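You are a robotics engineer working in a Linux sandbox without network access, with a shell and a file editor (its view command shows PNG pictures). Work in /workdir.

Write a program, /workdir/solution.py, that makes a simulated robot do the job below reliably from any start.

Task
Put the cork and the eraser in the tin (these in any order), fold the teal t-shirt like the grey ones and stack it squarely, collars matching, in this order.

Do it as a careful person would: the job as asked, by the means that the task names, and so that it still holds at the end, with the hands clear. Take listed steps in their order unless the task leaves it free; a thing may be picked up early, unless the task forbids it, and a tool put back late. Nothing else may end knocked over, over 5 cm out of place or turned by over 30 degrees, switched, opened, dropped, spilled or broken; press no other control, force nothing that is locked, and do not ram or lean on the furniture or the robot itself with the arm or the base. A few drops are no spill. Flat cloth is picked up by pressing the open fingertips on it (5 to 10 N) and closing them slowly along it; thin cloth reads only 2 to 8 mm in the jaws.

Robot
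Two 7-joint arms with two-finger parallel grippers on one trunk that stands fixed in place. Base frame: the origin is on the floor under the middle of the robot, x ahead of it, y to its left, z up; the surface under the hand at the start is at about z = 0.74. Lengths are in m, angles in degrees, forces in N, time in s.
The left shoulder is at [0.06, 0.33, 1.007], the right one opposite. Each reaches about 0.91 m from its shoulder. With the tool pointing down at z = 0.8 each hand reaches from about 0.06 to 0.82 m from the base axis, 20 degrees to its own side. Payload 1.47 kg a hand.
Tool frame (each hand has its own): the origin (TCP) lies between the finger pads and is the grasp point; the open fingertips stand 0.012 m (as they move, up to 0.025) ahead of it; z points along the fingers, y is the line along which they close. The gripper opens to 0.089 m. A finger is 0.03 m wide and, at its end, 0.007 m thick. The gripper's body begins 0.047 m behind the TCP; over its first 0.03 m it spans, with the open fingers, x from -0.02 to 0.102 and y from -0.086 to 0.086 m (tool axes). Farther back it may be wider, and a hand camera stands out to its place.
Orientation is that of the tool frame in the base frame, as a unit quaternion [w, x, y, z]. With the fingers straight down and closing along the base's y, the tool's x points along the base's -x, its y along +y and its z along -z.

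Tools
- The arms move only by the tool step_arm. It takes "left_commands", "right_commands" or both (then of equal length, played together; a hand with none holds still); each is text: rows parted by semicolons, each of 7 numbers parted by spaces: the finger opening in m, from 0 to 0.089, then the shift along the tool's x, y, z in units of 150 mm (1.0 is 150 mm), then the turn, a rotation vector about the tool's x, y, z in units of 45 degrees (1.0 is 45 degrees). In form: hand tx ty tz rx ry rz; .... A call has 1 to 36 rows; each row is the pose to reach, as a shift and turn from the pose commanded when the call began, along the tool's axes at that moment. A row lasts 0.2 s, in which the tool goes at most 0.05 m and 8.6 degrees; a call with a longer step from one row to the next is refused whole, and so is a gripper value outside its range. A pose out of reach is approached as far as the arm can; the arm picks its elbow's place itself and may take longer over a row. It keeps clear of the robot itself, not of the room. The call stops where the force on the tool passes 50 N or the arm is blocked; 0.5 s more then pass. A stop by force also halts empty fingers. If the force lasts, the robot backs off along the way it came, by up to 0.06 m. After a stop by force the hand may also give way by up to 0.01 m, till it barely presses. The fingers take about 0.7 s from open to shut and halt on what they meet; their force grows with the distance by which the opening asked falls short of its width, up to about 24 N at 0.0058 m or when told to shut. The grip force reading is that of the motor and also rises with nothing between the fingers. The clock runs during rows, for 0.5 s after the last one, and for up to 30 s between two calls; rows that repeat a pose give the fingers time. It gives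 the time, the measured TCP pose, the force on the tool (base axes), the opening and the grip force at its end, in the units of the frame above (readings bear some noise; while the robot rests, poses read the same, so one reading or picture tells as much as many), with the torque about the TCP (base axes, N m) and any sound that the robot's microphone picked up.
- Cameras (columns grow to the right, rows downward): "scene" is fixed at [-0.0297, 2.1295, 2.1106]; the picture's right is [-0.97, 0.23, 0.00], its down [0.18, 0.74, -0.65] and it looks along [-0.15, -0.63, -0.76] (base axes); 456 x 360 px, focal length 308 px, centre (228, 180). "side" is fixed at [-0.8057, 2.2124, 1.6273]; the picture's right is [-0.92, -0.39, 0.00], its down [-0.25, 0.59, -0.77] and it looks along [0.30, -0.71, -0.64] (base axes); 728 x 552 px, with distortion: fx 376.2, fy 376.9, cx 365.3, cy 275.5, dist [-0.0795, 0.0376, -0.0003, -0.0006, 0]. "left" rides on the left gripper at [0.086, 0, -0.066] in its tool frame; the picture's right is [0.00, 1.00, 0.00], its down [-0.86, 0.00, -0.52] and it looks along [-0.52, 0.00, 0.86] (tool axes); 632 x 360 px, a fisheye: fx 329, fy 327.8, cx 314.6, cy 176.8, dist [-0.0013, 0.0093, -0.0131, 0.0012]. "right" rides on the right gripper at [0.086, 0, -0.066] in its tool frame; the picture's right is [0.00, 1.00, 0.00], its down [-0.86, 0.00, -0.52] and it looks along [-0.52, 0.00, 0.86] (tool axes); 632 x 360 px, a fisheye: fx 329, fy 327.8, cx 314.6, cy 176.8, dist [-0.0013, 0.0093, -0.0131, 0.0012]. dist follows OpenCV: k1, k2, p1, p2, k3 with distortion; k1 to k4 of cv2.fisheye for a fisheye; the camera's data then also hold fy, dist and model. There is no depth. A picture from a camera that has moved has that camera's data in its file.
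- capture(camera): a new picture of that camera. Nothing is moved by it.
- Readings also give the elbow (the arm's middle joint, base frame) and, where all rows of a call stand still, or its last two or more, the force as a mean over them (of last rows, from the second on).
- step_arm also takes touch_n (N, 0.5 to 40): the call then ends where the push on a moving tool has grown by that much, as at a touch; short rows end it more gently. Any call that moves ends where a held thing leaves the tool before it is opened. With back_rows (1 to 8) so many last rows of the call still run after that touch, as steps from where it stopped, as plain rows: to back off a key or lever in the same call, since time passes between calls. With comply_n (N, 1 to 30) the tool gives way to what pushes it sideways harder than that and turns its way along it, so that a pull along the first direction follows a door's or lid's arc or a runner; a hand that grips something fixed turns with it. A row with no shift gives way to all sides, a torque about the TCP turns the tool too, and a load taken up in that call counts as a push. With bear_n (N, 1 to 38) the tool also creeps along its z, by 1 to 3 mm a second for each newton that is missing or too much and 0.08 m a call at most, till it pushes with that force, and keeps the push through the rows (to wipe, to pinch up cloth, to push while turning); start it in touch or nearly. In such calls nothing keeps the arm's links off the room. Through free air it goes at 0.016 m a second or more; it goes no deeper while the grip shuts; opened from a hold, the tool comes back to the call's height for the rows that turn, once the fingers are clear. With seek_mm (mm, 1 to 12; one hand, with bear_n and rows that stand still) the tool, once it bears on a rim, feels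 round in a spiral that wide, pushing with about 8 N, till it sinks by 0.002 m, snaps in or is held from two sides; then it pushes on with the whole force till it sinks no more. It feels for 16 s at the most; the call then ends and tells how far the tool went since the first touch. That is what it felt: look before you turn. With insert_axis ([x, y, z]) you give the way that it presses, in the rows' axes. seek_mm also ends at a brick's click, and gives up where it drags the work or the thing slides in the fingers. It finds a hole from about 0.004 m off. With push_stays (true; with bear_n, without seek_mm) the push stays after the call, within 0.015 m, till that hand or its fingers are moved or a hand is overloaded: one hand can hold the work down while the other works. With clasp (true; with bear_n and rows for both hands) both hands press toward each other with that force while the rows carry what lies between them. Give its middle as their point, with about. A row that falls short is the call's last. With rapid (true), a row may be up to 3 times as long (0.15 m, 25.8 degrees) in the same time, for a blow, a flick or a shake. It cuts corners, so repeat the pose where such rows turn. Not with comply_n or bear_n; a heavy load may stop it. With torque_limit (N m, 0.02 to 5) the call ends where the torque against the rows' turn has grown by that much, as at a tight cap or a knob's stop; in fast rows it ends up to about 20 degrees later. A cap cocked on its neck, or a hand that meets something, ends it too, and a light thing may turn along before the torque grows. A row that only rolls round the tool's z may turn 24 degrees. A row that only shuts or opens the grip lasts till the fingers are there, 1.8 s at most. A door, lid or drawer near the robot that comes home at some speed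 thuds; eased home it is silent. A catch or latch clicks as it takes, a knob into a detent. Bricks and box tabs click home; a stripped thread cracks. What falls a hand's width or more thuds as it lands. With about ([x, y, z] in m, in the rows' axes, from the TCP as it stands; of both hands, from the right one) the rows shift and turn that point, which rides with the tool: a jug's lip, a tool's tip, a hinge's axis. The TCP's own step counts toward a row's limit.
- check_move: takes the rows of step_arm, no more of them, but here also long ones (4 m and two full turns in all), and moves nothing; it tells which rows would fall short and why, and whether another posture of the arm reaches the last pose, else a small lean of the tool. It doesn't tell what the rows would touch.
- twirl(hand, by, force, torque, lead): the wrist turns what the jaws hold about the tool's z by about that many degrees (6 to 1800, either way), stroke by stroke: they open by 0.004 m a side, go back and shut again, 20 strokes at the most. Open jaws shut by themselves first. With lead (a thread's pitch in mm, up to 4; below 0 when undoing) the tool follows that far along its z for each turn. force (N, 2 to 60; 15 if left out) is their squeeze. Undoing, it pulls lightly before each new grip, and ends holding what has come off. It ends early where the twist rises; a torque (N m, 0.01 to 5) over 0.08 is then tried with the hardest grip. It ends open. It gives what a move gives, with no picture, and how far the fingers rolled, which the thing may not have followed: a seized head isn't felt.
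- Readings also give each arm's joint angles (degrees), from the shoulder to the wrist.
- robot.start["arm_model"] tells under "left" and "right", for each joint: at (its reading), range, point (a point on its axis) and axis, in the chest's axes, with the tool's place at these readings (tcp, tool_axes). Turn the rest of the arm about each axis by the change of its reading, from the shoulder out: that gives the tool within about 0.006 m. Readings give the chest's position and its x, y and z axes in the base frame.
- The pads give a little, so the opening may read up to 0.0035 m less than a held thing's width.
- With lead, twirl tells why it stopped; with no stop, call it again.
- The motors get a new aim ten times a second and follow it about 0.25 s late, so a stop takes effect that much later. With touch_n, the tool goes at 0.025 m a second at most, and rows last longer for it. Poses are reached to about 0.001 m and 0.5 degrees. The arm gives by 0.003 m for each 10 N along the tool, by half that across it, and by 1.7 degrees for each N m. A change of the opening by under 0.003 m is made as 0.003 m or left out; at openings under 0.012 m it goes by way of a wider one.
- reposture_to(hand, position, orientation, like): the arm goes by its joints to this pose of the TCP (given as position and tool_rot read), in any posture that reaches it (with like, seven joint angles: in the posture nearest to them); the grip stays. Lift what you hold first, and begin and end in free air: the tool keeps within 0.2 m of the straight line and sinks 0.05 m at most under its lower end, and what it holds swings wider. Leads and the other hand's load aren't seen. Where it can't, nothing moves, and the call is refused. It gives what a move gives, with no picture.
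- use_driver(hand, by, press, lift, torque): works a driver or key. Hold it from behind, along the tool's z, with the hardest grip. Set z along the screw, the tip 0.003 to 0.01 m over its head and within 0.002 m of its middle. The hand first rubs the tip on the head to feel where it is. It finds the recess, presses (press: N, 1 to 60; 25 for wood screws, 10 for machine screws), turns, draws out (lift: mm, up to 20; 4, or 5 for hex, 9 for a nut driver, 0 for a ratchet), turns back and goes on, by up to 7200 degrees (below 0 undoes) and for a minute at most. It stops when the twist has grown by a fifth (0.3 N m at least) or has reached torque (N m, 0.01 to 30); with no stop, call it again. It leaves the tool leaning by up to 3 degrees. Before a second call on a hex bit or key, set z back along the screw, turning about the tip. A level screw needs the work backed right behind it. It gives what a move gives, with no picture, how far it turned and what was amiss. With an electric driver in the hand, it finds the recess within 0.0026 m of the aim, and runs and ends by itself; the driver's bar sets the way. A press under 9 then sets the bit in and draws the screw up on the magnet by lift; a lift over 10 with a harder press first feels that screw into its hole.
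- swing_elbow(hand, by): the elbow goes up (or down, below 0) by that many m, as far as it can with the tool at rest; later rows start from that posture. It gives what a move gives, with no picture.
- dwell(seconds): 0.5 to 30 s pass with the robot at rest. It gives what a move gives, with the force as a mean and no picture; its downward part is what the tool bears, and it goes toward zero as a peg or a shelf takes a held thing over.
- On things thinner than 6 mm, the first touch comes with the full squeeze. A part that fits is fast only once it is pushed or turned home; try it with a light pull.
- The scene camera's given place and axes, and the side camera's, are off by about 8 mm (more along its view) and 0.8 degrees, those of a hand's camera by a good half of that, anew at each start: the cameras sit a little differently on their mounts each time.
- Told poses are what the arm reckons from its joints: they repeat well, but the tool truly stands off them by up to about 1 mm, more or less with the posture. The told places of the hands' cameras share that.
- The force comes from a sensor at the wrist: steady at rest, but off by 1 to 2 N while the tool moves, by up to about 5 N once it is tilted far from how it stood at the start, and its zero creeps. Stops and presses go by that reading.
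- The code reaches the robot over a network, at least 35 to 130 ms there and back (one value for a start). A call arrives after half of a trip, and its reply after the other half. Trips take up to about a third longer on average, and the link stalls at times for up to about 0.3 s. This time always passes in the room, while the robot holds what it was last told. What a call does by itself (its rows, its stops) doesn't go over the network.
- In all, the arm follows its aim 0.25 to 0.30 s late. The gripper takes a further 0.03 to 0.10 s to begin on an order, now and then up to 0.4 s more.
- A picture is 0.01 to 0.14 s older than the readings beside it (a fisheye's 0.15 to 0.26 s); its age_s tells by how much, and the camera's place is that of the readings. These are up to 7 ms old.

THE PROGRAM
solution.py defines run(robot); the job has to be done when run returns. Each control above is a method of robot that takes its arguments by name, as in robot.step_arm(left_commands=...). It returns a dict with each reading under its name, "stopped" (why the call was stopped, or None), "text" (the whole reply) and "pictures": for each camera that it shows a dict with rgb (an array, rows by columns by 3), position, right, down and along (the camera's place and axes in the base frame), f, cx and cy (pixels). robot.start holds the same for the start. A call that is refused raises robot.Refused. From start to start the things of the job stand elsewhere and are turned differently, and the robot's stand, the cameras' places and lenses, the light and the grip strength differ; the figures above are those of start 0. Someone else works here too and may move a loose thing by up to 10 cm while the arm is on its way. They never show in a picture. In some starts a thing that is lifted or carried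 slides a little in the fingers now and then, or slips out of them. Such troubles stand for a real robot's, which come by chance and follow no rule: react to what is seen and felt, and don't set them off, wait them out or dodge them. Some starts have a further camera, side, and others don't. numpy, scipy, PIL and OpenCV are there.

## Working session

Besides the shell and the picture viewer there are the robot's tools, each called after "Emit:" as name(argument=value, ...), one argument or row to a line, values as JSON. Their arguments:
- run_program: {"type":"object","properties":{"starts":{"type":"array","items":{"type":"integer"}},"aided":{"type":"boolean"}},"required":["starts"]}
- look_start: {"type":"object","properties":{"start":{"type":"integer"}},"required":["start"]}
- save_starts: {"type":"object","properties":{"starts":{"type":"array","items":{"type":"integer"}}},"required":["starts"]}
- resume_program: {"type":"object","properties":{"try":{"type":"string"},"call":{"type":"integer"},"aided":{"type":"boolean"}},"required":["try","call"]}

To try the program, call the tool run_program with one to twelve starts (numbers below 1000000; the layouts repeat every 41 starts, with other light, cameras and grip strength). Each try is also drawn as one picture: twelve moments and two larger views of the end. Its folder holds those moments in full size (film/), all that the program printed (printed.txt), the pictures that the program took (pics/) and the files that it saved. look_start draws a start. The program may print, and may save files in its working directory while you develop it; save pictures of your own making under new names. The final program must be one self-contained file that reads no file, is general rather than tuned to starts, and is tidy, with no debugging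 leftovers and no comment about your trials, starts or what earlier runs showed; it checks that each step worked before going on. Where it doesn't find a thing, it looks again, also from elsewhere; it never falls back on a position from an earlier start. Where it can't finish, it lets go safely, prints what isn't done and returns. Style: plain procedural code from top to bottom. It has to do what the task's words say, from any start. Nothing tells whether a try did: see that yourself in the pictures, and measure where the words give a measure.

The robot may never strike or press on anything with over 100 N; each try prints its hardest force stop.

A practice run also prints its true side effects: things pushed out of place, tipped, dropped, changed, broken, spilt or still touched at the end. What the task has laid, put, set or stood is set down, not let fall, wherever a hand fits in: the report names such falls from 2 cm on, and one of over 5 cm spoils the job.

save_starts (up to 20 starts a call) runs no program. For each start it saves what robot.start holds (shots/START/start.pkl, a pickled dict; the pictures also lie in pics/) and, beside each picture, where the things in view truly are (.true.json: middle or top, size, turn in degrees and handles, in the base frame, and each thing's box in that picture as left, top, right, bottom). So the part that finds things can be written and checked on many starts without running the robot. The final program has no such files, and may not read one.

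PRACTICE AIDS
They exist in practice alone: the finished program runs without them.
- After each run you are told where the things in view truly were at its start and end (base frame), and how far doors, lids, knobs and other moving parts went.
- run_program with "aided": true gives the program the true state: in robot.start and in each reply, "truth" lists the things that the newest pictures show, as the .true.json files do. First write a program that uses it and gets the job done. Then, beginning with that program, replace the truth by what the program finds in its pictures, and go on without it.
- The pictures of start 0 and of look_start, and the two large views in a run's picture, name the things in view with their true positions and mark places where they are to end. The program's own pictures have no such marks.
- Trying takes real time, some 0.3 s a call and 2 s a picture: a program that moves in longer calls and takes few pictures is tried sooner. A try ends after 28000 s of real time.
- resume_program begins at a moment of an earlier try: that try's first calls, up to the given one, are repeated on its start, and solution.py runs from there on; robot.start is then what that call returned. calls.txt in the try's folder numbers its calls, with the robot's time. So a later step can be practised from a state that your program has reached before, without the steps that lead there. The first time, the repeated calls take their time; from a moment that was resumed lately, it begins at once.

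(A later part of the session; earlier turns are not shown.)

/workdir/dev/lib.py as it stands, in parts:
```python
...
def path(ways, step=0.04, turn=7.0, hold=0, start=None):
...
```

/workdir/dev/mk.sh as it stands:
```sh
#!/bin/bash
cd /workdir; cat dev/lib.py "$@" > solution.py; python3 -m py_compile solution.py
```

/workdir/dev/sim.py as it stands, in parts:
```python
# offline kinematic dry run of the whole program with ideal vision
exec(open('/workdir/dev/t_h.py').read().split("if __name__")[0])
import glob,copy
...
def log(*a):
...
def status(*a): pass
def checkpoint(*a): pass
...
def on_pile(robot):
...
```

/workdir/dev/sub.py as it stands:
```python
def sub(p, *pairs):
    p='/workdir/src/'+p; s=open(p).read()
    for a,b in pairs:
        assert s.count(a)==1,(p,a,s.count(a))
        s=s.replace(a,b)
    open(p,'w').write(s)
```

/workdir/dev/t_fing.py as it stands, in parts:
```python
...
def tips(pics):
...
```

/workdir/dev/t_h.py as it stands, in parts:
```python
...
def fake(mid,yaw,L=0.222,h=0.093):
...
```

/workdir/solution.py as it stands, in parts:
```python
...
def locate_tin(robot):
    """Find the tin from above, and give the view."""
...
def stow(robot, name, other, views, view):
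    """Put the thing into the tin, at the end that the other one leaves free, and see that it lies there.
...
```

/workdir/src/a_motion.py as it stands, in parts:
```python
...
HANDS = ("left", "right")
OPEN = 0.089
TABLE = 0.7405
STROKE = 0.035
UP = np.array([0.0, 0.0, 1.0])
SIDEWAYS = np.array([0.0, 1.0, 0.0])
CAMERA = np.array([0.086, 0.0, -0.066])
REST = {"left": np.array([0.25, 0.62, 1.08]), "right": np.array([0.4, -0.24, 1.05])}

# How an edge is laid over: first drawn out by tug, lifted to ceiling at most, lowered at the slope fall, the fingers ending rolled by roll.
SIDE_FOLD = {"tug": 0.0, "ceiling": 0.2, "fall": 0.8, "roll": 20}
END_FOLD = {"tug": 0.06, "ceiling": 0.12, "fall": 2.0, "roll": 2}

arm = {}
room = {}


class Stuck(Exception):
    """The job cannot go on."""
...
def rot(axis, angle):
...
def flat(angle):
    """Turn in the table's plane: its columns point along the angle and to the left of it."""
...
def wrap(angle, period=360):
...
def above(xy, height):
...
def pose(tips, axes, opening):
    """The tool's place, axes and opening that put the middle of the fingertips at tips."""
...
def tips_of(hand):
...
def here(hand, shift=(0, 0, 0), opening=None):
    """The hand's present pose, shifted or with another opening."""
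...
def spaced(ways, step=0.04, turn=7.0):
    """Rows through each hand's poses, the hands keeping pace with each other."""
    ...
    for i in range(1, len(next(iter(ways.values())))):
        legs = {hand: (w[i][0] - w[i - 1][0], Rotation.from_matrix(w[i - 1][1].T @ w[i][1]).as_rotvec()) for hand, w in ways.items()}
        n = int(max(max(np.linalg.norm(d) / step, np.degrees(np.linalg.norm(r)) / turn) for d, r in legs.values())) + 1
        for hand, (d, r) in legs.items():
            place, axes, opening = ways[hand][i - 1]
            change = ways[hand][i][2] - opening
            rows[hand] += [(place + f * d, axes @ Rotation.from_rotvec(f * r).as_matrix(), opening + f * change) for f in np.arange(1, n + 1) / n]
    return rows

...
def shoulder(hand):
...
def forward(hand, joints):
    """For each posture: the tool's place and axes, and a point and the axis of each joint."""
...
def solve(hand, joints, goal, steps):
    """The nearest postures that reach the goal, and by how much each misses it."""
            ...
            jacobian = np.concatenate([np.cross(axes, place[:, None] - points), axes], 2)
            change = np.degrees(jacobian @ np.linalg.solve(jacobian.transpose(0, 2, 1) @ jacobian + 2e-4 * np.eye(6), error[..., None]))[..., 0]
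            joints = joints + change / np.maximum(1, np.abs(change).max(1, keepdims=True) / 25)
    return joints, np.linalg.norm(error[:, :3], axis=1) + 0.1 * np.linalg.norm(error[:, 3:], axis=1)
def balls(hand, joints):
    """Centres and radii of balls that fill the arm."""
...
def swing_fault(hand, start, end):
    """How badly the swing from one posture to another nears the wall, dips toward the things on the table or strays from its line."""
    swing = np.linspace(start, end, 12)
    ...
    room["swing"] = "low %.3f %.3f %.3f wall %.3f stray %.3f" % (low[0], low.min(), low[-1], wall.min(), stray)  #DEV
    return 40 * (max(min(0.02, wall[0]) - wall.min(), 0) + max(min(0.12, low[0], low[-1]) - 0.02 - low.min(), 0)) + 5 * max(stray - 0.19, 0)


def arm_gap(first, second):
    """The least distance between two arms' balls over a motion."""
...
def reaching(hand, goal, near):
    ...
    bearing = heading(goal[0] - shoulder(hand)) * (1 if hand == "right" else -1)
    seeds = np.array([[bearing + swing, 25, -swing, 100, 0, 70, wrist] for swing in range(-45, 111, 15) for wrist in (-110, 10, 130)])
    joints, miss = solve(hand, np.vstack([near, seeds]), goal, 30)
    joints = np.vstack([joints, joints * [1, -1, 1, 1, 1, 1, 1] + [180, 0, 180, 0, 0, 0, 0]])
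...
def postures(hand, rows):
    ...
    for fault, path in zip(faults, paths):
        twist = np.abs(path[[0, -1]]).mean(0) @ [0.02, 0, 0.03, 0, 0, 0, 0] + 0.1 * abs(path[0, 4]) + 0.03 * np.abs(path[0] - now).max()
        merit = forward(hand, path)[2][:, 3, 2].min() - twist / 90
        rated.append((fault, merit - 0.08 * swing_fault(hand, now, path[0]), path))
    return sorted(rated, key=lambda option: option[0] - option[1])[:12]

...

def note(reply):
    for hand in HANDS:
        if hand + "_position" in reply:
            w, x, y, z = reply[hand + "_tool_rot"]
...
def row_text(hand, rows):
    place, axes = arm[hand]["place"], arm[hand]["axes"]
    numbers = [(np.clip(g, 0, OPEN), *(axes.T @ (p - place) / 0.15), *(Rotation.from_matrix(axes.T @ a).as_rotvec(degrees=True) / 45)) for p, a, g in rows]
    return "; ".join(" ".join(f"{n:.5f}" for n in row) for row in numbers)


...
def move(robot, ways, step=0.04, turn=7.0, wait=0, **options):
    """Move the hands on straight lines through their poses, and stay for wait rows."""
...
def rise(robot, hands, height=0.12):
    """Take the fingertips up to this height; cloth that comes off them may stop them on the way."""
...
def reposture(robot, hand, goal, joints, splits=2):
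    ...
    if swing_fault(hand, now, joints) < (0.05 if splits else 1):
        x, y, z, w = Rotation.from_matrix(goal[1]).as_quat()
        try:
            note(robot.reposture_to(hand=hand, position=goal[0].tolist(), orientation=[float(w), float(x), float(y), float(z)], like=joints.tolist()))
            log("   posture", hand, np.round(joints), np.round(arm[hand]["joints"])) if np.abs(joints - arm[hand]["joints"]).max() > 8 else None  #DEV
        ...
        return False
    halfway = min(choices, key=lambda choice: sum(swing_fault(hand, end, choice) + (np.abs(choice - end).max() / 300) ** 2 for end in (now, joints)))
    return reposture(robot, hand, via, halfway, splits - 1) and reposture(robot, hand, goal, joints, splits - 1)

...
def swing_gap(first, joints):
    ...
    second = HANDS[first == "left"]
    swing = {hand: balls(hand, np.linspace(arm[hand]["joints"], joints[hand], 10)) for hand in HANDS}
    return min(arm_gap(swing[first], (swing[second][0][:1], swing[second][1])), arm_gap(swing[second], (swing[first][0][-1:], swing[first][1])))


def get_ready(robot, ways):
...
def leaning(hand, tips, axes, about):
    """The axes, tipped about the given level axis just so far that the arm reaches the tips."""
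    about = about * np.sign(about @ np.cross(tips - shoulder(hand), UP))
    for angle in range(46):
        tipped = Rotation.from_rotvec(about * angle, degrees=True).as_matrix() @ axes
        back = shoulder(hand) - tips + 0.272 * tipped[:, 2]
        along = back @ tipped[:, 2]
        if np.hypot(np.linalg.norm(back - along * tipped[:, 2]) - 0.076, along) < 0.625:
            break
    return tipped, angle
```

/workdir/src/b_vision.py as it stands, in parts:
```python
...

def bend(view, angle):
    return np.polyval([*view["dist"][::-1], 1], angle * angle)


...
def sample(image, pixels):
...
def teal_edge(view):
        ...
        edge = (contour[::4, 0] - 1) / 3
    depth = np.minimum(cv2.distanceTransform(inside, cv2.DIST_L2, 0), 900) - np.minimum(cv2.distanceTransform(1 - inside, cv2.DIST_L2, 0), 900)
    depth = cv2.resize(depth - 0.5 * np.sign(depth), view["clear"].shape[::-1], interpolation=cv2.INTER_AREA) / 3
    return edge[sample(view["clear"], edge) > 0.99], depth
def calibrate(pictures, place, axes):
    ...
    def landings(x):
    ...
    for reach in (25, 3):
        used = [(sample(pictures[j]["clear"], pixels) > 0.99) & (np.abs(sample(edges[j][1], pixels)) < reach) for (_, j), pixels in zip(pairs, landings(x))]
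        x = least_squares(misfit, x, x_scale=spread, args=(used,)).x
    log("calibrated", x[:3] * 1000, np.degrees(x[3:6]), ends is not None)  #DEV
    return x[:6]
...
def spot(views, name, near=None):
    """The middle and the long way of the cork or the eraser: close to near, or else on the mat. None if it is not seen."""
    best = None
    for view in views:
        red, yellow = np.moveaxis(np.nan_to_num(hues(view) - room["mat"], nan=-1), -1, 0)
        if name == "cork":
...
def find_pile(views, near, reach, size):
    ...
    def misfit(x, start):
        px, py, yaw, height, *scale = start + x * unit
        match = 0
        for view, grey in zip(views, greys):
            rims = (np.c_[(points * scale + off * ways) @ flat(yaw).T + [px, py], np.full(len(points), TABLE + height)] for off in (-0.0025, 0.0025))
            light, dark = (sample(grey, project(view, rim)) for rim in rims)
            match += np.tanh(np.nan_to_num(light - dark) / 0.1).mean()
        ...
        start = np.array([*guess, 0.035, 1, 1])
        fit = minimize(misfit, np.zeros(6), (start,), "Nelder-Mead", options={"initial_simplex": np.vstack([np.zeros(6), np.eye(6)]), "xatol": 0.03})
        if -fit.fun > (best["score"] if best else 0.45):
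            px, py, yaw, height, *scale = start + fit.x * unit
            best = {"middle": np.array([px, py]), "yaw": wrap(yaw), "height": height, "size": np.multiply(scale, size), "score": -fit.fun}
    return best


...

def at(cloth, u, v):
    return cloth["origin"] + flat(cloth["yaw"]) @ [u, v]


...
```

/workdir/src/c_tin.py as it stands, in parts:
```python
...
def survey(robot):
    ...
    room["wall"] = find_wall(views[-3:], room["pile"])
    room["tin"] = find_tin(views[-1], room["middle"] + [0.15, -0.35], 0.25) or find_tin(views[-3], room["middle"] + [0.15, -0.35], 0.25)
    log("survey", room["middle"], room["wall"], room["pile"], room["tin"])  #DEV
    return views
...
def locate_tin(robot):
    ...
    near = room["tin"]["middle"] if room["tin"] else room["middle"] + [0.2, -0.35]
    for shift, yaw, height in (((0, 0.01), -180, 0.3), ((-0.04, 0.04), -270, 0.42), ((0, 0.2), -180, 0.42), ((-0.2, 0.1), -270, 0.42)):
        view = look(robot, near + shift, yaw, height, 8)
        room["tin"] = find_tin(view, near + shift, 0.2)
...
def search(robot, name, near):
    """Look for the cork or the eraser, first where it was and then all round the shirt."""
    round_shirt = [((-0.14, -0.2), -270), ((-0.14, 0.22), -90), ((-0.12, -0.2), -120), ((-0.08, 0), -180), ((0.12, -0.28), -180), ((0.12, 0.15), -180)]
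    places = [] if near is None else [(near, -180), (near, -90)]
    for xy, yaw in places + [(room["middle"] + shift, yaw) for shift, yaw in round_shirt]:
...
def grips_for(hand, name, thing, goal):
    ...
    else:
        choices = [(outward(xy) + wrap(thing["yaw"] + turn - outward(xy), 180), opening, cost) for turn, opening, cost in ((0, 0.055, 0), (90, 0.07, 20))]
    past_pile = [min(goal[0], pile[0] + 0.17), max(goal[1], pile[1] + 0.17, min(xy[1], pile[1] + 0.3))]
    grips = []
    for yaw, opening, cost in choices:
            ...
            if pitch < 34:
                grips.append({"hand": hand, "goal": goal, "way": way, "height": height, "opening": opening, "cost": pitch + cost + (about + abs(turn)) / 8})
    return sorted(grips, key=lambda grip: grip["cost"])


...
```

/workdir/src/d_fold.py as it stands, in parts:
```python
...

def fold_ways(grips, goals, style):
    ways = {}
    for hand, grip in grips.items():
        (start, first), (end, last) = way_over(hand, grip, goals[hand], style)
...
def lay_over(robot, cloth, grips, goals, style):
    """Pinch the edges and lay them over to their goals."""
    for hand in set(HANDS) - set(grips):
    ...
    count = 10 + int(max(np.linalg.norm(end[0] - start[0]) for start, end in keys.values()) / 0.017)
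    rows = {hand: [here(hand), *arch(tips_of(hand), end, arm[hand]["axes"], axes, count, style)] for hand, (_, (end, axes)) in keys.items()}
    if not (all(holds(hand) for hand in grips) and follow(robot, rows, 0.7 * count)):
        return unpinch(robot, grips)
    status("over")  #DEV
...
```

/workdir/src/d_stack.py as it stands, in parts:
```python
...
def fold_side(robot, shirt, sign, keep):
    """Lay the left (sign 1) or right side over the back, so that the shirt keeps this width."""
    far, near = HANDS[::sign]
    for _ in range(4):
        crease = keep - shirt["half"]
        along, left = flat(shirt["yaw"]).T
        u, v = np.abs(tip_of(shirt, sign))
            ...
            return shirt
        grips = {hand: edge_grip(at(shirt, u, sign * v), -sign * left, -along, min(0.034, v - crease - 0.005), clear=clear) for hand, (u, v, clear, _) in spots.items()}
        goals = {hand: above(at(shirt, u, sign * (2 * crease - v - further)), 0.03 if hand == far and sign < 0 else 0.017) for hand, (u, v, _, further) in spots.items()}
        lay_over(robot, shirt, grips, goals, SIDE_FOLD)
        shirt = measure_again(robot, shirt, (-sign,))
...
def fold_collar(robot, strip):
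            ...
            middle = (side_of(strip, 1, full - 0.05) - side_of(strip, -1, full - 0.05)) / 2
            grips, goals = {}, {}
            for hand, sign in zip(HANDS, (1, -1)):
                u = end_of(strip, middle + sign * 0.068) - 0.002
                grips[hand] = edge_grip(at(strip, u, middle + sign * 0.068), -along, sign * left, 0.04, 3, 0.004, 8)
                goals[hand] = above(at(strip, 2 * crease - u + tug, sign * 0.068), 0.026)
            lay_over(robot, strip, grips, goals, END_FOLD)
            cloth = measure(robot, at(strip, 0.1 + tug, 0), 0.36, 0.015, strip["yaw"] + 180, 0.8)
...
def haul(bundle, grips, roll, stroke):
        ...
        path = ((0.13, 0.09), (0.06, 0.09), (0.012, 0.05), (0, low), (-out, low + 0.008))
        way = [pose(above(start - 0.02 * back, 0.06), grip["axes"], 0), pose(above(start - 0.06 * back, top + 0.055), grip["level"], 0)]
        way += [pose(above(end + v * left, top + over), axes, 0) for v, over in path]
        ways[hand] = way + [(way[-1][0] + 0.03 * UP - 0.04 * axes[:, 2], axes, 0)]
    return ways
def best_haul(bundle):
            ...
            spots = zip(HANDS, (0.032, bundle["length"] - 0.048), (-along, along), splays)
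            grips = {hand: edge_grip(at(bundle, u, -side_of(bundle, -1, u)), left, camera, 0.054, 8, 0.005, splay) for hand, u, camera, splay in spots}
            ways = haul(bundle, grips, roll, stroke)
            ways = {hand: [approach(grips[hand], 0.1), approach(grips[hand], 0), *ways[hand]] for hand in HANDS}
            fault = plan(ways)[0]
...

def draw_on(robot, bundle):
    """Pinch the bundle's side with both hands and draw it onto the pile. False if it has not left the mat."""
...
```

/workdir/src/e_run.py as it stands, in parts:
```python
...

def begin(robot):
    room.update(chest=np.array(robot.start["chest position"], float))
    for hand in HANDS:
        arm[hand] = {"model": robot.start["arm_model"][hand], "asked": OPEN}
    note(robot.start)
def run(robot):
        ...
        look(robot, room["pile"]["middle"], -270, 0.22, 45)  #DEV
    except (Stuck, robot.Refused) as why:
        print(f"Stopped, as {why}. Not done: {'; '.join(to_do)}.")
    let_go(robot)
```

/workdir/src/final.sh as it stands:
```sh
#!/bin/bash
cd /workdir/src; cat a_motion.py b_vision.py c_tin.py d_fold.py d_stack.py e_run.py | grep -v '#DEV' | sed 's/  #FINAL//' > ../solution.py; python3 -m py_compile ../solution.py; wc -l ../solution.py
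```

```bash
cd /workdir; python3 - <<'E'
import sys; sys.path.insert(0,'/workdir/dev')
from sub import sub
sub('a_motion.py',
('''OPEN = 0.089
TABLE = 0.7405
STROKE = 0.035
''','''OPEN = 0.089
TABLE = 0.7405
'''),
('''CAMERA = np.array([0.086, 0.0, -0.066])
''','''CAMERA = np.array([0.086, 0.0, -0.066])  # a hand's camera, in its tool frame
'''),
('''# How an edge is laid over: first drawn out by tug, lifted to ceiling at most, lowered at the slope fall, the fingers ending rolled by roll.
''','''# How an edge is laid over: it is drawn out by tug, lifted to ceiling at most and lowered at the slope fall;
# the fingers end rolled by roll, and then stroke it out by STROKE.
'''),
('''"roll": 2}

arm = {}
room = {}
''','''"roll": 2}
STROKE = 0.035

arm = {}  # for each hand: its model, its latest readings and its camera's correction
room = {}  # what has been found so far
'''),
('''        legs = {hand: (w[i][0] - w[i - 1][0], Rotation.from_matrix(w[i - 1][1].T @ w[i][1]).as_rotvec()) for hand, w in ways.items()}
''','''        legs = {hand: (w[i][0] - w[i - 1][0], Rotation.from_matrix(w[i - 1][1].T @ w[i][1]).as_rotvec())
                for hand, w in ways.items()}
'''),
('''            rows[hand] += [(place + f * d, axes @ Rotation.from_rotvec(f * r).as_matrix(), opening + f * change) for f in np.arange(1, n + 1) / n]
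''','''            for f in np.arange(1, n + 1) / n:
                rows[hand].append((place + f * d, axes @ Rotation.from_rotvec(f * r).as_matrix(), opening + f * change))
'''),
('''            change = np.degrees(jacobian @ np.linalg.solve(jacobian.transpose(0, 2, 1) @ jacobian + 2e-4 * np.eye(6), error[..., None]))[..., 0]
''','''            damped = jacobian.transpose(0, 2, 1) @ jacobian + 2e-4 * np.eye(6)
            change = np.degrees(jacobian @ np.linalg.solve(damped, error[..., None]))[..., 0]
'''),
('''"""How badly the swing from one posture to another nears the wall, dips toward the things on the table or strays from its line."""''',
 '''"""How badly the swing from one posture to another nears the wall, dips toward the table or strays from its line."""'''),
('''    return 40 * (max(min(0.02, wall[0]) - wall.min(), 0) + max(min(0.12, low[0], low[-1]) - 0.02 - low.min(), 0)) + 5 * max(stray - 0.19, 0)
''','''    excess = [min(0.02, wall[0]) - wall.min(), min(0.12, low[0], low[-1]) - 0.02 - low.min(), stray - 0.19]
    return np.maximum(excess, 0) @ [40, 40, 5]
'''),
('''    seeds = np.array([[bearing + swing, 25, -swing, 100, 0, 70, wrist] for swing in range(-45, 111, 15) for wrist in (-110, 10, 130)])
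''','''    seeds = [[bearing + swing, 25, -swing, 100, 0, 70, wrist] for swing in range(-45, 111, 15) for wrist in (-110, 10, 130)]
'''),
('''        twist = np.abs(path[[0, -1]]).mean(0) @ [0.02, 0, 0.03, 0, 0, 0, 0] + 0.1 * abs(path[0, 4]) + 0.03 * np.abs(path[0] - now).max()
        merit = forward(hand, path)[2][:, 3, 2].min() - twist / 90
''','''        twist = np.abs(path[[0, -1]]).mean(0) @ [0.02, 0, 0.03, 0, 0, 0, 0] + 0.1 * abs(path[0, 4])
        elbow_height = forward(hand, path)[2][:, 3, 2].min()
        merit = elbow_height - (twist + 0.03 * np.abs(path[0] - now).max()) / 90
'''),
('''    numbers = [(np.clip(g, 0, OPEN), *(axes.T @ (p - place) / 0.15), *(Rotation.from_matrix(axes.T @ a).as_rotvec(degrees=True) / 45)) for p, a, g in rows]
    return "; ".join(" ".join(f"{n:.5f}" for n in row) for row in numbers)
''','''    texts = []
    for to_place, to_axes, opening in rows:
        shift = axes.T @ (to_place - place) / 0.15
        turn = Rotation.from_matrix(axes.T @ to_axes).as_rotvec(degrees=True) / 45
        texts.append(" ".join(f"{n:.5f}" for n in (np.clip(opening, 0, OPEN), *shift, *turn)))
    return "; ".join(texts)
'''),
('''        x, y, z, w = Rotation.from_matrix(goal[1]).as_quat()
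''','''        x, y, z, w = Rotation.from_matrix(goal[1]).as_quat().tolist()
'''),
('orientation=[float(w), float(x), float(y), float(z)]','orientation=[w, x, y, z]'),
('''    halfway = min(choices, key=lambda choice: sum(swing_fault(hand, end, choice) + (np.abs(choice - end).max() / 300) ** 2 for end in (now, joints)))
''','''    costs = [[swing_fault(hand, end, choice) + (np.abs(choice - end).max() / 300) ** 2 for choice in choices] for end in (now, joints)]
    halfway = choices[np.argmin(np.sum(costs, 0))]
'''.replace('''    costs = [[swing_fault(hand, end, choice) + (np.abs(choice - end).max() / 300) ** 2 for choice in choices] for end in (now, joints)]
''','''    costs = [[swing_fault(hand, end, choice) + (np.abs(choice - end).max() / 300) ** 2 for choice in choices]
             for end in (now, joints)]
''')),
('''    swing = {hand: balls(hand, np.linspace(arm[hand]["joints"], joints[hand], 10)) for hand in HANDS}
    return min(arm_gap(swing[first], (swing[second][0][:1], swing[second][1])), arm_gap(swing[second], (swing[first][0][-1:], swing[first][1])))
''','''    swing = {hand: balls(hand, np.linspace(arm[hand]["joints"], joints[hand], 10)) for hand in HANDS}
    waiting, arrived = balls(second, arm[second]["joints"][None]), balls(first, joints[first][None])
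    return min(arm_gap(swing[first], waiting), arm_gap(swing[second], arrived))
'''),
('''    about = about * np.sign(about @ np.cross(tips - shoulder(hand), UP))
    for angle in range(46):
        tipped = Rotation.from_rotvec(about * angle, degrees=True).as_matrix() @ axes
        back = shoulder(hand) - tips + 0.272 * tipped[:, 2]
        along = back @ tipped[:, 2]
        if np.hypot(np.linalg.norm(back - along * tipped[:, 2]) - 0.076, along) < 0.625:
''','''    hand_length, wrist_offset, arm_length = 0.272, 0.076, 0.625
    about = about * np.sign(about @ np.cross(tips - shoulder(hand), UP))
    for angle in range(46):
        tipped = Rotation.from_rotvec(about * angle, degrees=True).as_matrix() @ axes
        back = shoulder(hand) - tips + hand_length * tipped[:, 2]
        along = back @ tipped[:, 2]
        if np.hypot(np.linalg.norm(back - along * tipped[:, 2]) - wrist_offset, along) < arm_length:
'''),
('''just so far that the arm reaches the tips."""''','''just so far that the arm reaches the tips, and that angle."""'''),
('''def note(reply):
''','''def note(reply):
    """Keep the reply's readings."""
'''))

sub('b_vision.py',
('''    depth = np.minimum(cv2.distanceTransform(inside, cv2.DIST_L2, 0), 900) - np.minimum(cv2.distanceTransform(1 - inside, cv2.DIST_L2, 0), 900)
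''','''    depth = np.subtract(*(np.minimum(cv2.distanceTransform(part, cv2.DIST_L2, 0), 900) for part in (inside, 1 - inside)))
'''),
('''        used = [(sample(pictures[j]["clear"], pixels) > 0.99) & (np.abs(sample(edges[j][1], pixels)) < reach) for (_, j), pixels in zip(pairs, landings(x))]
''','''        used = [(sample(pictures[j]["clear"], pixels) > 0.99) & (np.abs(sample(edges[j][1], pixels)) < reach)
                for (_, j), pixels in zip(pairs, landings(x))]
'''),
('''        match = 0
        for view, grey in zip(views, greys):
            rims = (np.c_[(points * scale + off * ways) @ flat(yaw).T + [px, py], np.full(len(points), TABLE + height)] for off in (-0.0025, 0.0025))
''','''        rims = [np.pad((points * scale + off * ways) @ flat(yaw).T, ((0, 0), (0, 1))) + above((px, py), height)
                for off in (-0.0025, 0.0025)]
        match = 0
        for view, grey in zip(views, greys):
'''),
('''    best = None
    for _, *guess in sorted(guesses)[-5:]:
''','''    best, options = None, {"initial_simplex": np.vstack([np.zeros(6), np.eye(6)]), "xatol": 0.03}
    for _, *guess in sorted(guesses)[-5:]:
'''),
('options={"initial_simplex": np.vstack([np.zeros(6), np.eye(6)]), "xatol": 0.03})','options=options)'),
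('''            best = {"middle": np.array([px, py]), "yaw": wrap(yaw), "height": height, "size": np.multiply(scale, size), "score": -fit.fun}
''','''            best = {"middle": np.array([px, py]), "yaw": wrap(yaw), "height": height,
                    "size": np.multiply(scale, size), "score": -fit.fun}
'''),
('''def bend(view, angle):
''','''def bend(view, angle):
    """The fisheye's distortion at this angle off its axis."""
'''),
('''def at(cloth, u, v):
''','''def at(cloth, u, v):
    """The place u along the cloth and v to the left of its middle line."""
'''))

sub('c_tin.py',
('''    room["tin"] = find_tin(views[-1], room["middle"] + [0.15, -0.35], 0.25) or find_tin(views[-3], room["middle"] + [0.15, -0.35], 0.25)
''','''    beyond = room["middle"] + [0.15, -0.35]
    room["tin"] = find_tin(views[-1], beyond, 0.25) or find_tin(views[-3], beyond, 0.25)
'''),
('''    for shift, yaw, height in (((0, 0.01), -180, 0.3), ((-0.04, 0.04), -270, 0.42), ((0, 0.2), -180, 0.42), ((-0.2, 0.1), -270, 0.42)):
''','''    looks = (((0, 0.01), -180, 0.3), ((-0.04, 0.04), -270, 0.42), ((0, 0.2), -180, 0.42), ((-0.2, 0.1), -270, 0.42))
    for shift, yaw, height in looks:
'''),
('''((-0.12, -0.2), -120), ((-0.08, 0), -180),''','''((-0.12, -0.2), -120),
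                   ((-0.08, 0), -180),'''),
('''        choices = [(outward(xy) + wrap(thing["yaw"] + turn - outward(xy), 180), opening, cost) for turn, opening, cost in ((0, 0.055, 0), (90, 0.07, 20))]
''','''        choices = [(outward(xy) + wrap(thing["yaw"] + turn - outward(xy), 180), opening, cost)
                   for turn, opening, cost in ((0, 0.055, 0), (90, 0.07, 20))]
'''),
('''                grips.append({"hand": hand, "goal": goal, "way": way, "height": height, "opening": opening, "cost": pitch + cost + (about + abs(turn)) / 8})
''','''                grips.append({"hand": hand, "goal": goal, "way": way, "height": height, "opening": opening,
                              "cost": pitch + cost + (about + abs(turn)) / 8})
'''))

sub('d_fold.py',
('''    rows = {hand: [here(hand), *arch(tips_of(hand), end, arm[hand]["axes"], axes, count, style)] for hand, (_, (end, axes)) in keys.items()}
''','''    rows = {hand: [here(hand), *arch(tips_of(hand), end, arm[hand]["axes"], axes, count, style)]
            for hand, (_, (end, axes)) in keys.items()}
'''),
('''def fold_ways(grips, goals, style):
''','''def fold_ways(grips, goals, style):
    """The hands' whole ways through a fold, to choose postures by."""
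'''),
('''    """Pinch the edges and lay them over to their goals."""''','''    """Pinch the edges and lay them over to their goals. It gives up if the cloth has moved or is not held."""'''))

sub('d_stack.py',
('''        grips = {hand: edge_grip(at(shirt, u, sign * v), -sign * left, -along, min(0.034, v - crease - 0.005), clear=clear) for hand, (u, v, clear, _) in spots.items()}
        goals = {hand: above(at(shirt, u, sign * (2 * crease - v - further)), 0.03 if hand == far and sign < 0 else 0.017) for hand, (u, v, _, further) in spots.items()}
''','''        grips, goals = {}, {}
        for hand, (u, v, clear, further) in spots.items():
            opening, height = min(0.034, v - crease - 0.005), 0.03 if hand == far and sign < 0 else 0.017
            grips[hand] = edge_grip(at(shirt, u, sign * v), -sign * left, -along, opening, clear=clear)
            goals[hand] = above(at(shirt, u, sign * (2 * crease - v - further)), height)
'''),
('''so that the shirt keeps this width."""
''','''so that the shirt keeps this width.

    One hand takes the hem's corner, the other the sleeve's tip if it lies outside, else the side's upper part.
    """
'''),
('''        way = [pose(above(start - 0.02 * back, 0.06), grip["axes"], 0), pose(above(start - 0.06 * back, top + 0.055), grip["level"], 0)]
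''','''        way = [pose(above(start - 0.02 * back, 0.06), grip["axes"], 0),
               pose(above(start - 0.06 * back, top + 0.055), grip["level"], 0)]
'''),
('''            grips = {hand: edge_grip(at(bundle, u, -side_of(bundle, -1, u)), left, camera, 0.054, 8, 0.005, splay) for hand, u, camera, splay in spots}
''','''            grips = {hand: edge_grip(at(bundle, u, -side_of(bundle, -1, u)), left, camera, 0.054, 8, 0.005, splay)
                     for hand, u, camera, splay in spots}
'''))

s=open('/workdir/src/d_stack.py').read()
old=s[s.index('def draw_on('):]
new='''def smooth_edge(robot, ways):
    """Let go of the bundle on the pile, stroke its pinched edge out, pat it flat and leave it."""
    move(robot, {hand: [here(hand, 0.007 * UP, 0.03)] for hand in HANDS}, wait=3)
    stroked, clear = ({hand: way[i][:2] for hand, way in ways.items()} for i in (-2, -1))
    stroke = ((stroked, 0, 0.03, 0.01), (clear, 0, 0.03, 0.015))
    pat = ((stroked, 0.035, 0.02, 0.02), (stroked, -0.011, 0.02, 0.012), (clear, 0.03, 0.02, 0.015))
    for poses, lift, opening, step in stroke + pat:
        move(robot, {hand: [(place + lift * UP, axes, opening)] for hand, (place, axes) in poses.items()}, step=step)
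        status("stroked")  #DEV
    rise(robot, HANDS)
    move(robot, {"left": [(arm["left"]["place"] + [0, 0.15, 0.03], rot("z", 15) @ arm["left"]["axes"], 0.02)]})


def draw_on(robot, bundle):
    """Pinch the bundle's side with both hands and draw it onto the pile. False if it has not left the mat."""
    grips, ways = best_haul(bundle)
    get_ready(robot, ways)
    if not still_there(snap(robot, "right"), bundle):
        return False
    if pinch(robot, grips, 0.018):
        move(robot, {hand: [here(hand, 0.015 * UP)] for hand in HANDS}, step=0.01)
        rows = spaced({hand: [here(hand), *way[2:-2]] for hand, way in ways.items()}, 0.022, 6)
        if all(holds(hand) for hand in HANDS) and follow(robot, rows, 5):
            status("hauled %d" % len(rows["left"]))  #DEV
            smooth_edge(robot, ways)
            return True
    unpinch(robot, grips)
    return False


def lies_squarely(robot):
    """Whether the bundle lies on the pile with its size and its edges within 2.5 cm of the pile's."""
    pile = room["pile"]
    for shift in ((0, 0), (0.03, 0.05)):
        bundle = cloth_in([look(robot, pile["middle"] + shift, -270, 0.4, 4)], pile["height"] + 0.024, pile["yaw"], 0.8)
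        if bundle:
            describe("stacked", bundle); log("OFF", (middle_of(bundle) - pile["middle"]) @ flat(pile["yaw"]), bundle["yaw"] - pile["yaw"])  #DEV
            offset = np.abs((middle_of(bundle) - pile["middle"]) @ flat(pile["yaw"]))
            skew = np.radians(abs(wrap(bundle["yaw"] - pile["yaw"]))) * pile["size"][::-1] / 2
            misfit = np.abs([bundle["length"], 2 * bundle["half"]] - (pile["size"] + 0.01))
            return max(*(offset + skew + misfit / 2), *misfit) < 0.025
    return False


def stack(robot, bundle):
    locate_pile(robot, room["pile"]["middle"], room["pile"]["size"])
    log("pile", room["pile"])  #DEV
    for _ in range(4):
        bundle = stage(robot, bundle)
        room["bundle"] = bundle; checkpoint("staged")  #DEV
        if draw_on(robot, bundle):
            break
        bundle = measure(robot, middle_of(bundle), 0.34, 0.015, bundle["yaw"], 0.8)
    else:
        raise Stuck("the folded t-shirt cannot be pinched")
    checkpoint("drawn")  #DEV
    if not lies_squarely(robot):
        raise Stuck("the t-shirt does not lie squarely on the pile")
'''
sub('d_stack.py',(old,new))
sub('e_run.py',
('''def begin(robot):
    room.update(chest=np.array(robot.start["chest position"], float))
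''','''def begin(robot):
    room.clear()
    room["chest"] = np.array(robot.start["chest position"], float)
'''),
('''    except (Stuck, robot.Refused) as why:
        print(f"Stopped, as {why}. Not done: {'; '.join(to_do)}.")
''','''    except Exception as why:
        print(f"Stopped: {why}. Not done: {'; '.join(to_do)}.")
        import traceback; log("!! " + traceback.format_exc())  #DEV
'''))
E
src/final.sh; awk 'length>128{print FILENAME":"FNR": "length}' solution.py; grep -n "on_pile\|tin view" dev/sim.py dev/load.py src/dev_head.py; cat dev/load.py; sed -n 60,140p dev/sim.py
```

```text
1311 ../solution.py
solution.py:210: 131
solution.py:241: 129
solution.py:336: 129
solution.py:947: 130
solution.py:963: 130
solution.py:1053: 131
solution.py:1121: 130
dev/sim.py:78:def on_pile(robot):
dev/sim.py:86:    room['tin']=W['tin']; room.pop('tin view',None); room['wall']=c[1]-0.571
src/dev_head.py:19:    _pk.dump((arm, {k: v for k, v in room.items() if k != "tin view"}), open("state_%s.pkl" % name, "wb")); log("== checkpoint", name)
import pickle,sys,os
os.chdir('/workdir/dev')
exec(''.join(open('/workdir/src/'+f).read() for f in ['dev_head.py','a_motion.py','b_vision.py','c_tin.py']+sorted(x for x in os.listdir('/workdir/src') if x.startswith('d_'))+['e_run.py']))
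def V(run,n):
    d=pickle.load(open('/workdir/runs/%s/v%02d.pkl'%(run,n),'rb')); return mounted(developed(d['pic']),d['fix'])
def set_down(robot,hand,xy,height):
    axes=arm[hand]['axes']; move(robot,{hand:[pose(above(xy,height),axes,0)]}); move(robot,{hand:[here(hand,0.03*UP,0.04)]}); W[W['stage']]['middle']=np.array(xy); return True
# canonical cloth from a real run
a0,r0=pickle.load(open('/workdir/runs/043_start4102/state_strip.pkl','rb')); C0=np.array([0.521,0.02])
_log=log
CAN=[cloth_in([V('043_start4102',13)],0.0025,0),cloth_in([V('043_start4102',16)],0.004,0,0.5,(-1,)),cloth_in([V('043_start4102',18)],0.004,0,0.5,(-1,1)),r0['strip']]
CAN.append(pickle.load(open('/workdir/runs/043_start4102/state_bundle.pkl','rb'))[1]['bundle'])
def cloth_now():
    return dict(W['cloth'])
def measure(robot,xy,lens,*shape):
    look(robot,xy-[0.015,0],-180,min(lens,0.48)); return cloth_now()
def put(i): W['i']=i; W['cloth']=dict(CAN[i],origin=CAN[i]['origin']-C0+W['c']); W['stage']=['side1','sleeve','side2','collar','stack'][i]
_lo=lay_over
def lay_over(*a): _lo(*a); put(W['i']+1)
_sl=slide
def slide(robot,stops,height):
    _sl(robot,stops,height); c=W['cloth']; turn=stops[-1][1]
    W['cloth']=dict(c,origin=stops[-1][0]+flat(turn)@(c['origin']-stops[0][0]),yaw=c['yaw']+turn)
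def on_pile(robot):
    look(robot,room['pile']['middle'],-270,0.4,4); return fake(room['pile']['middle'],room['pile']['yaw']),np.zeros(2),0
def dry(s,rng=None,upto='all'):
    OUT.clear(); robot=Robot(); c,p,y=load(s); T=truth(s); W.update(c=c,swings=0,refused=0,stage='survey',pile=dict(room['pile'],yaw=y+1.3))
    for n in T: W[n]=dict(middle=np.array(T[n].get('centre',T[n].get('top'))[:2]),yaw=T[n]['yaw'],rank=2)
    if rng is not None:
        for n in ('cork','eraser'):
            a=rng.uniform(0,6.3); W[n]['middle']=np.maximum(W[n]['middle']+rng.uniform(0.04,0.1)*np.array([np.cos(a),np.sin(a)]),[c[0]-0.23,p[1]+0.13]); W[n]['yaw']=rng.uniform(0,180)
    room['tin']=W['tin']; room.pop('tin view',None); room['wall']=c[1]-0.571
    try:
        rest(robot,"left")
        look(robot, np.array([0.47, 0.22]), -90, 0.42, 8), look(robot, np.array([0.51, 0.03]), -180, 0.45); look(robot, c + [0.02, -0.37], -270, 0.42, 8); locate_pile(robot)
        if upto=='search':
            W['stage']='search'; W['none']=None
            try: search(robot,'none',W['cork']['middle'])
            except Stuck as e: assert 'sight' in str(e),e
            return
        for n,o in (('cork','eraser'),('eraser','cork')): W['stage']=n; stow(robot,n,o,[])
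        if upto=='tin': return
        put(0); room['shirt']=cloth_now(); b=fold(robot); stack(robot,b); W['stage']='end'; let_go(robot)
    except Stuck as e: flag('STUCK',e)
if __name__=='__main__':
    upto=sys.argv[1]; seed=int(sys.argv[2]); VERB=len(sys.argv)==4
    for s in (map(int,sys.argv[3:]) if len(sys.argv)>3 else range(41)):
        dry(s,np.random.default_rng(seed*100+s) if seed else None,upto)
        o=list(dict.fromkeys(re.sub(r' -?[\d.]+$','',x) for x in OUT)) if (re:=__import__('re')) else 0
        worst=[[x for x in OUT if x.startswith(k)] for k in o]
        if OUT or W['refused']: print(s,'refused',W['refused'],'of',W['swings'],'|','; '.join(min(w,key=lambda x:(-1 if 'J4' in x or 'miss' in x else 1)*float(x.split()[-1]) if x[-1].isdigit() else 0) for w in worst)[:330],flush=True)
```

```bash
cd /workdir; python3 - <<'E'
s=open('dev/sim.py').read()
s=s.replace("""def on_pile(robot):
    look(robot,room['pile']['middle'],-270,0.4,4); return fake(room['pile']['middle'],room['pile']['yaw']),np.zeros(2),0""","""def lies_squarely(robot):
    look(robot,room['pile']['middle'],-270,0.4,4); return True""")
s=s.replace("locate_pile(robot)\n","locate_pile(robot,room['pile']['middle'],room['pile']['size'])\n").replace("stow(robot,n,o,[])","stow(robot,n,o,[],locate_tin(robot) if n=='cork' else None)")
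open('dev/sim.py','w').write(s)
E
cd dev; python3 sim.py all 0 13 26 37 5 2>&1 | tail; cd ..; sed -n '210p;241p;336p;947p;963p;1053p;1121p' solution.py; src/mk.sh
```

```text
13 refused 0 of 41 | cork: swing right low 0.122 0.122 0.122 wall 0.009 stray 0.013
26 refused 0 of 39 | stack: rows right wall 0.017
37 refused 0 of 41 | cork: grip 16 right 37.5 x
    faults = 40 * np.maximum(0.035 - wall, 0) + (np.maximum(8 - leeway, 0) / 8 + 400 * np.maximum(misses - 0.001, 0))[:len(joints)]
            arm[hand].update(place=np.array(reply[hand + "_position"], float), axes=Rotation.from_quat([x, y, z, w]).as_matrix(),
    """Bring the hands to the first pose of their ways, in postures that suit the whole ways; by way of their rest if need be."""
    move(robot, {hand: [here(hand, 0.003 * UP - level(grip["way"]) * (grip["opening"] - arm[hand]["asked"]) / 2, grip["opening"])]
        done = int(np.argmin(sum(np.linalg.norm([row[0] - arm[hand]["place"] for row in r], axis=1) for hand, r in rows.items())))
            move(robot, {"right": [(np.append(place[:2], arm["right"]["place"][2]), axes, opening)]}, step=0.008, turn=5, bear_n=4)
    The strip is slid into reach for the pinch, and drawn out again so that the hem is clear of the table's edge and of the trunk.
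```

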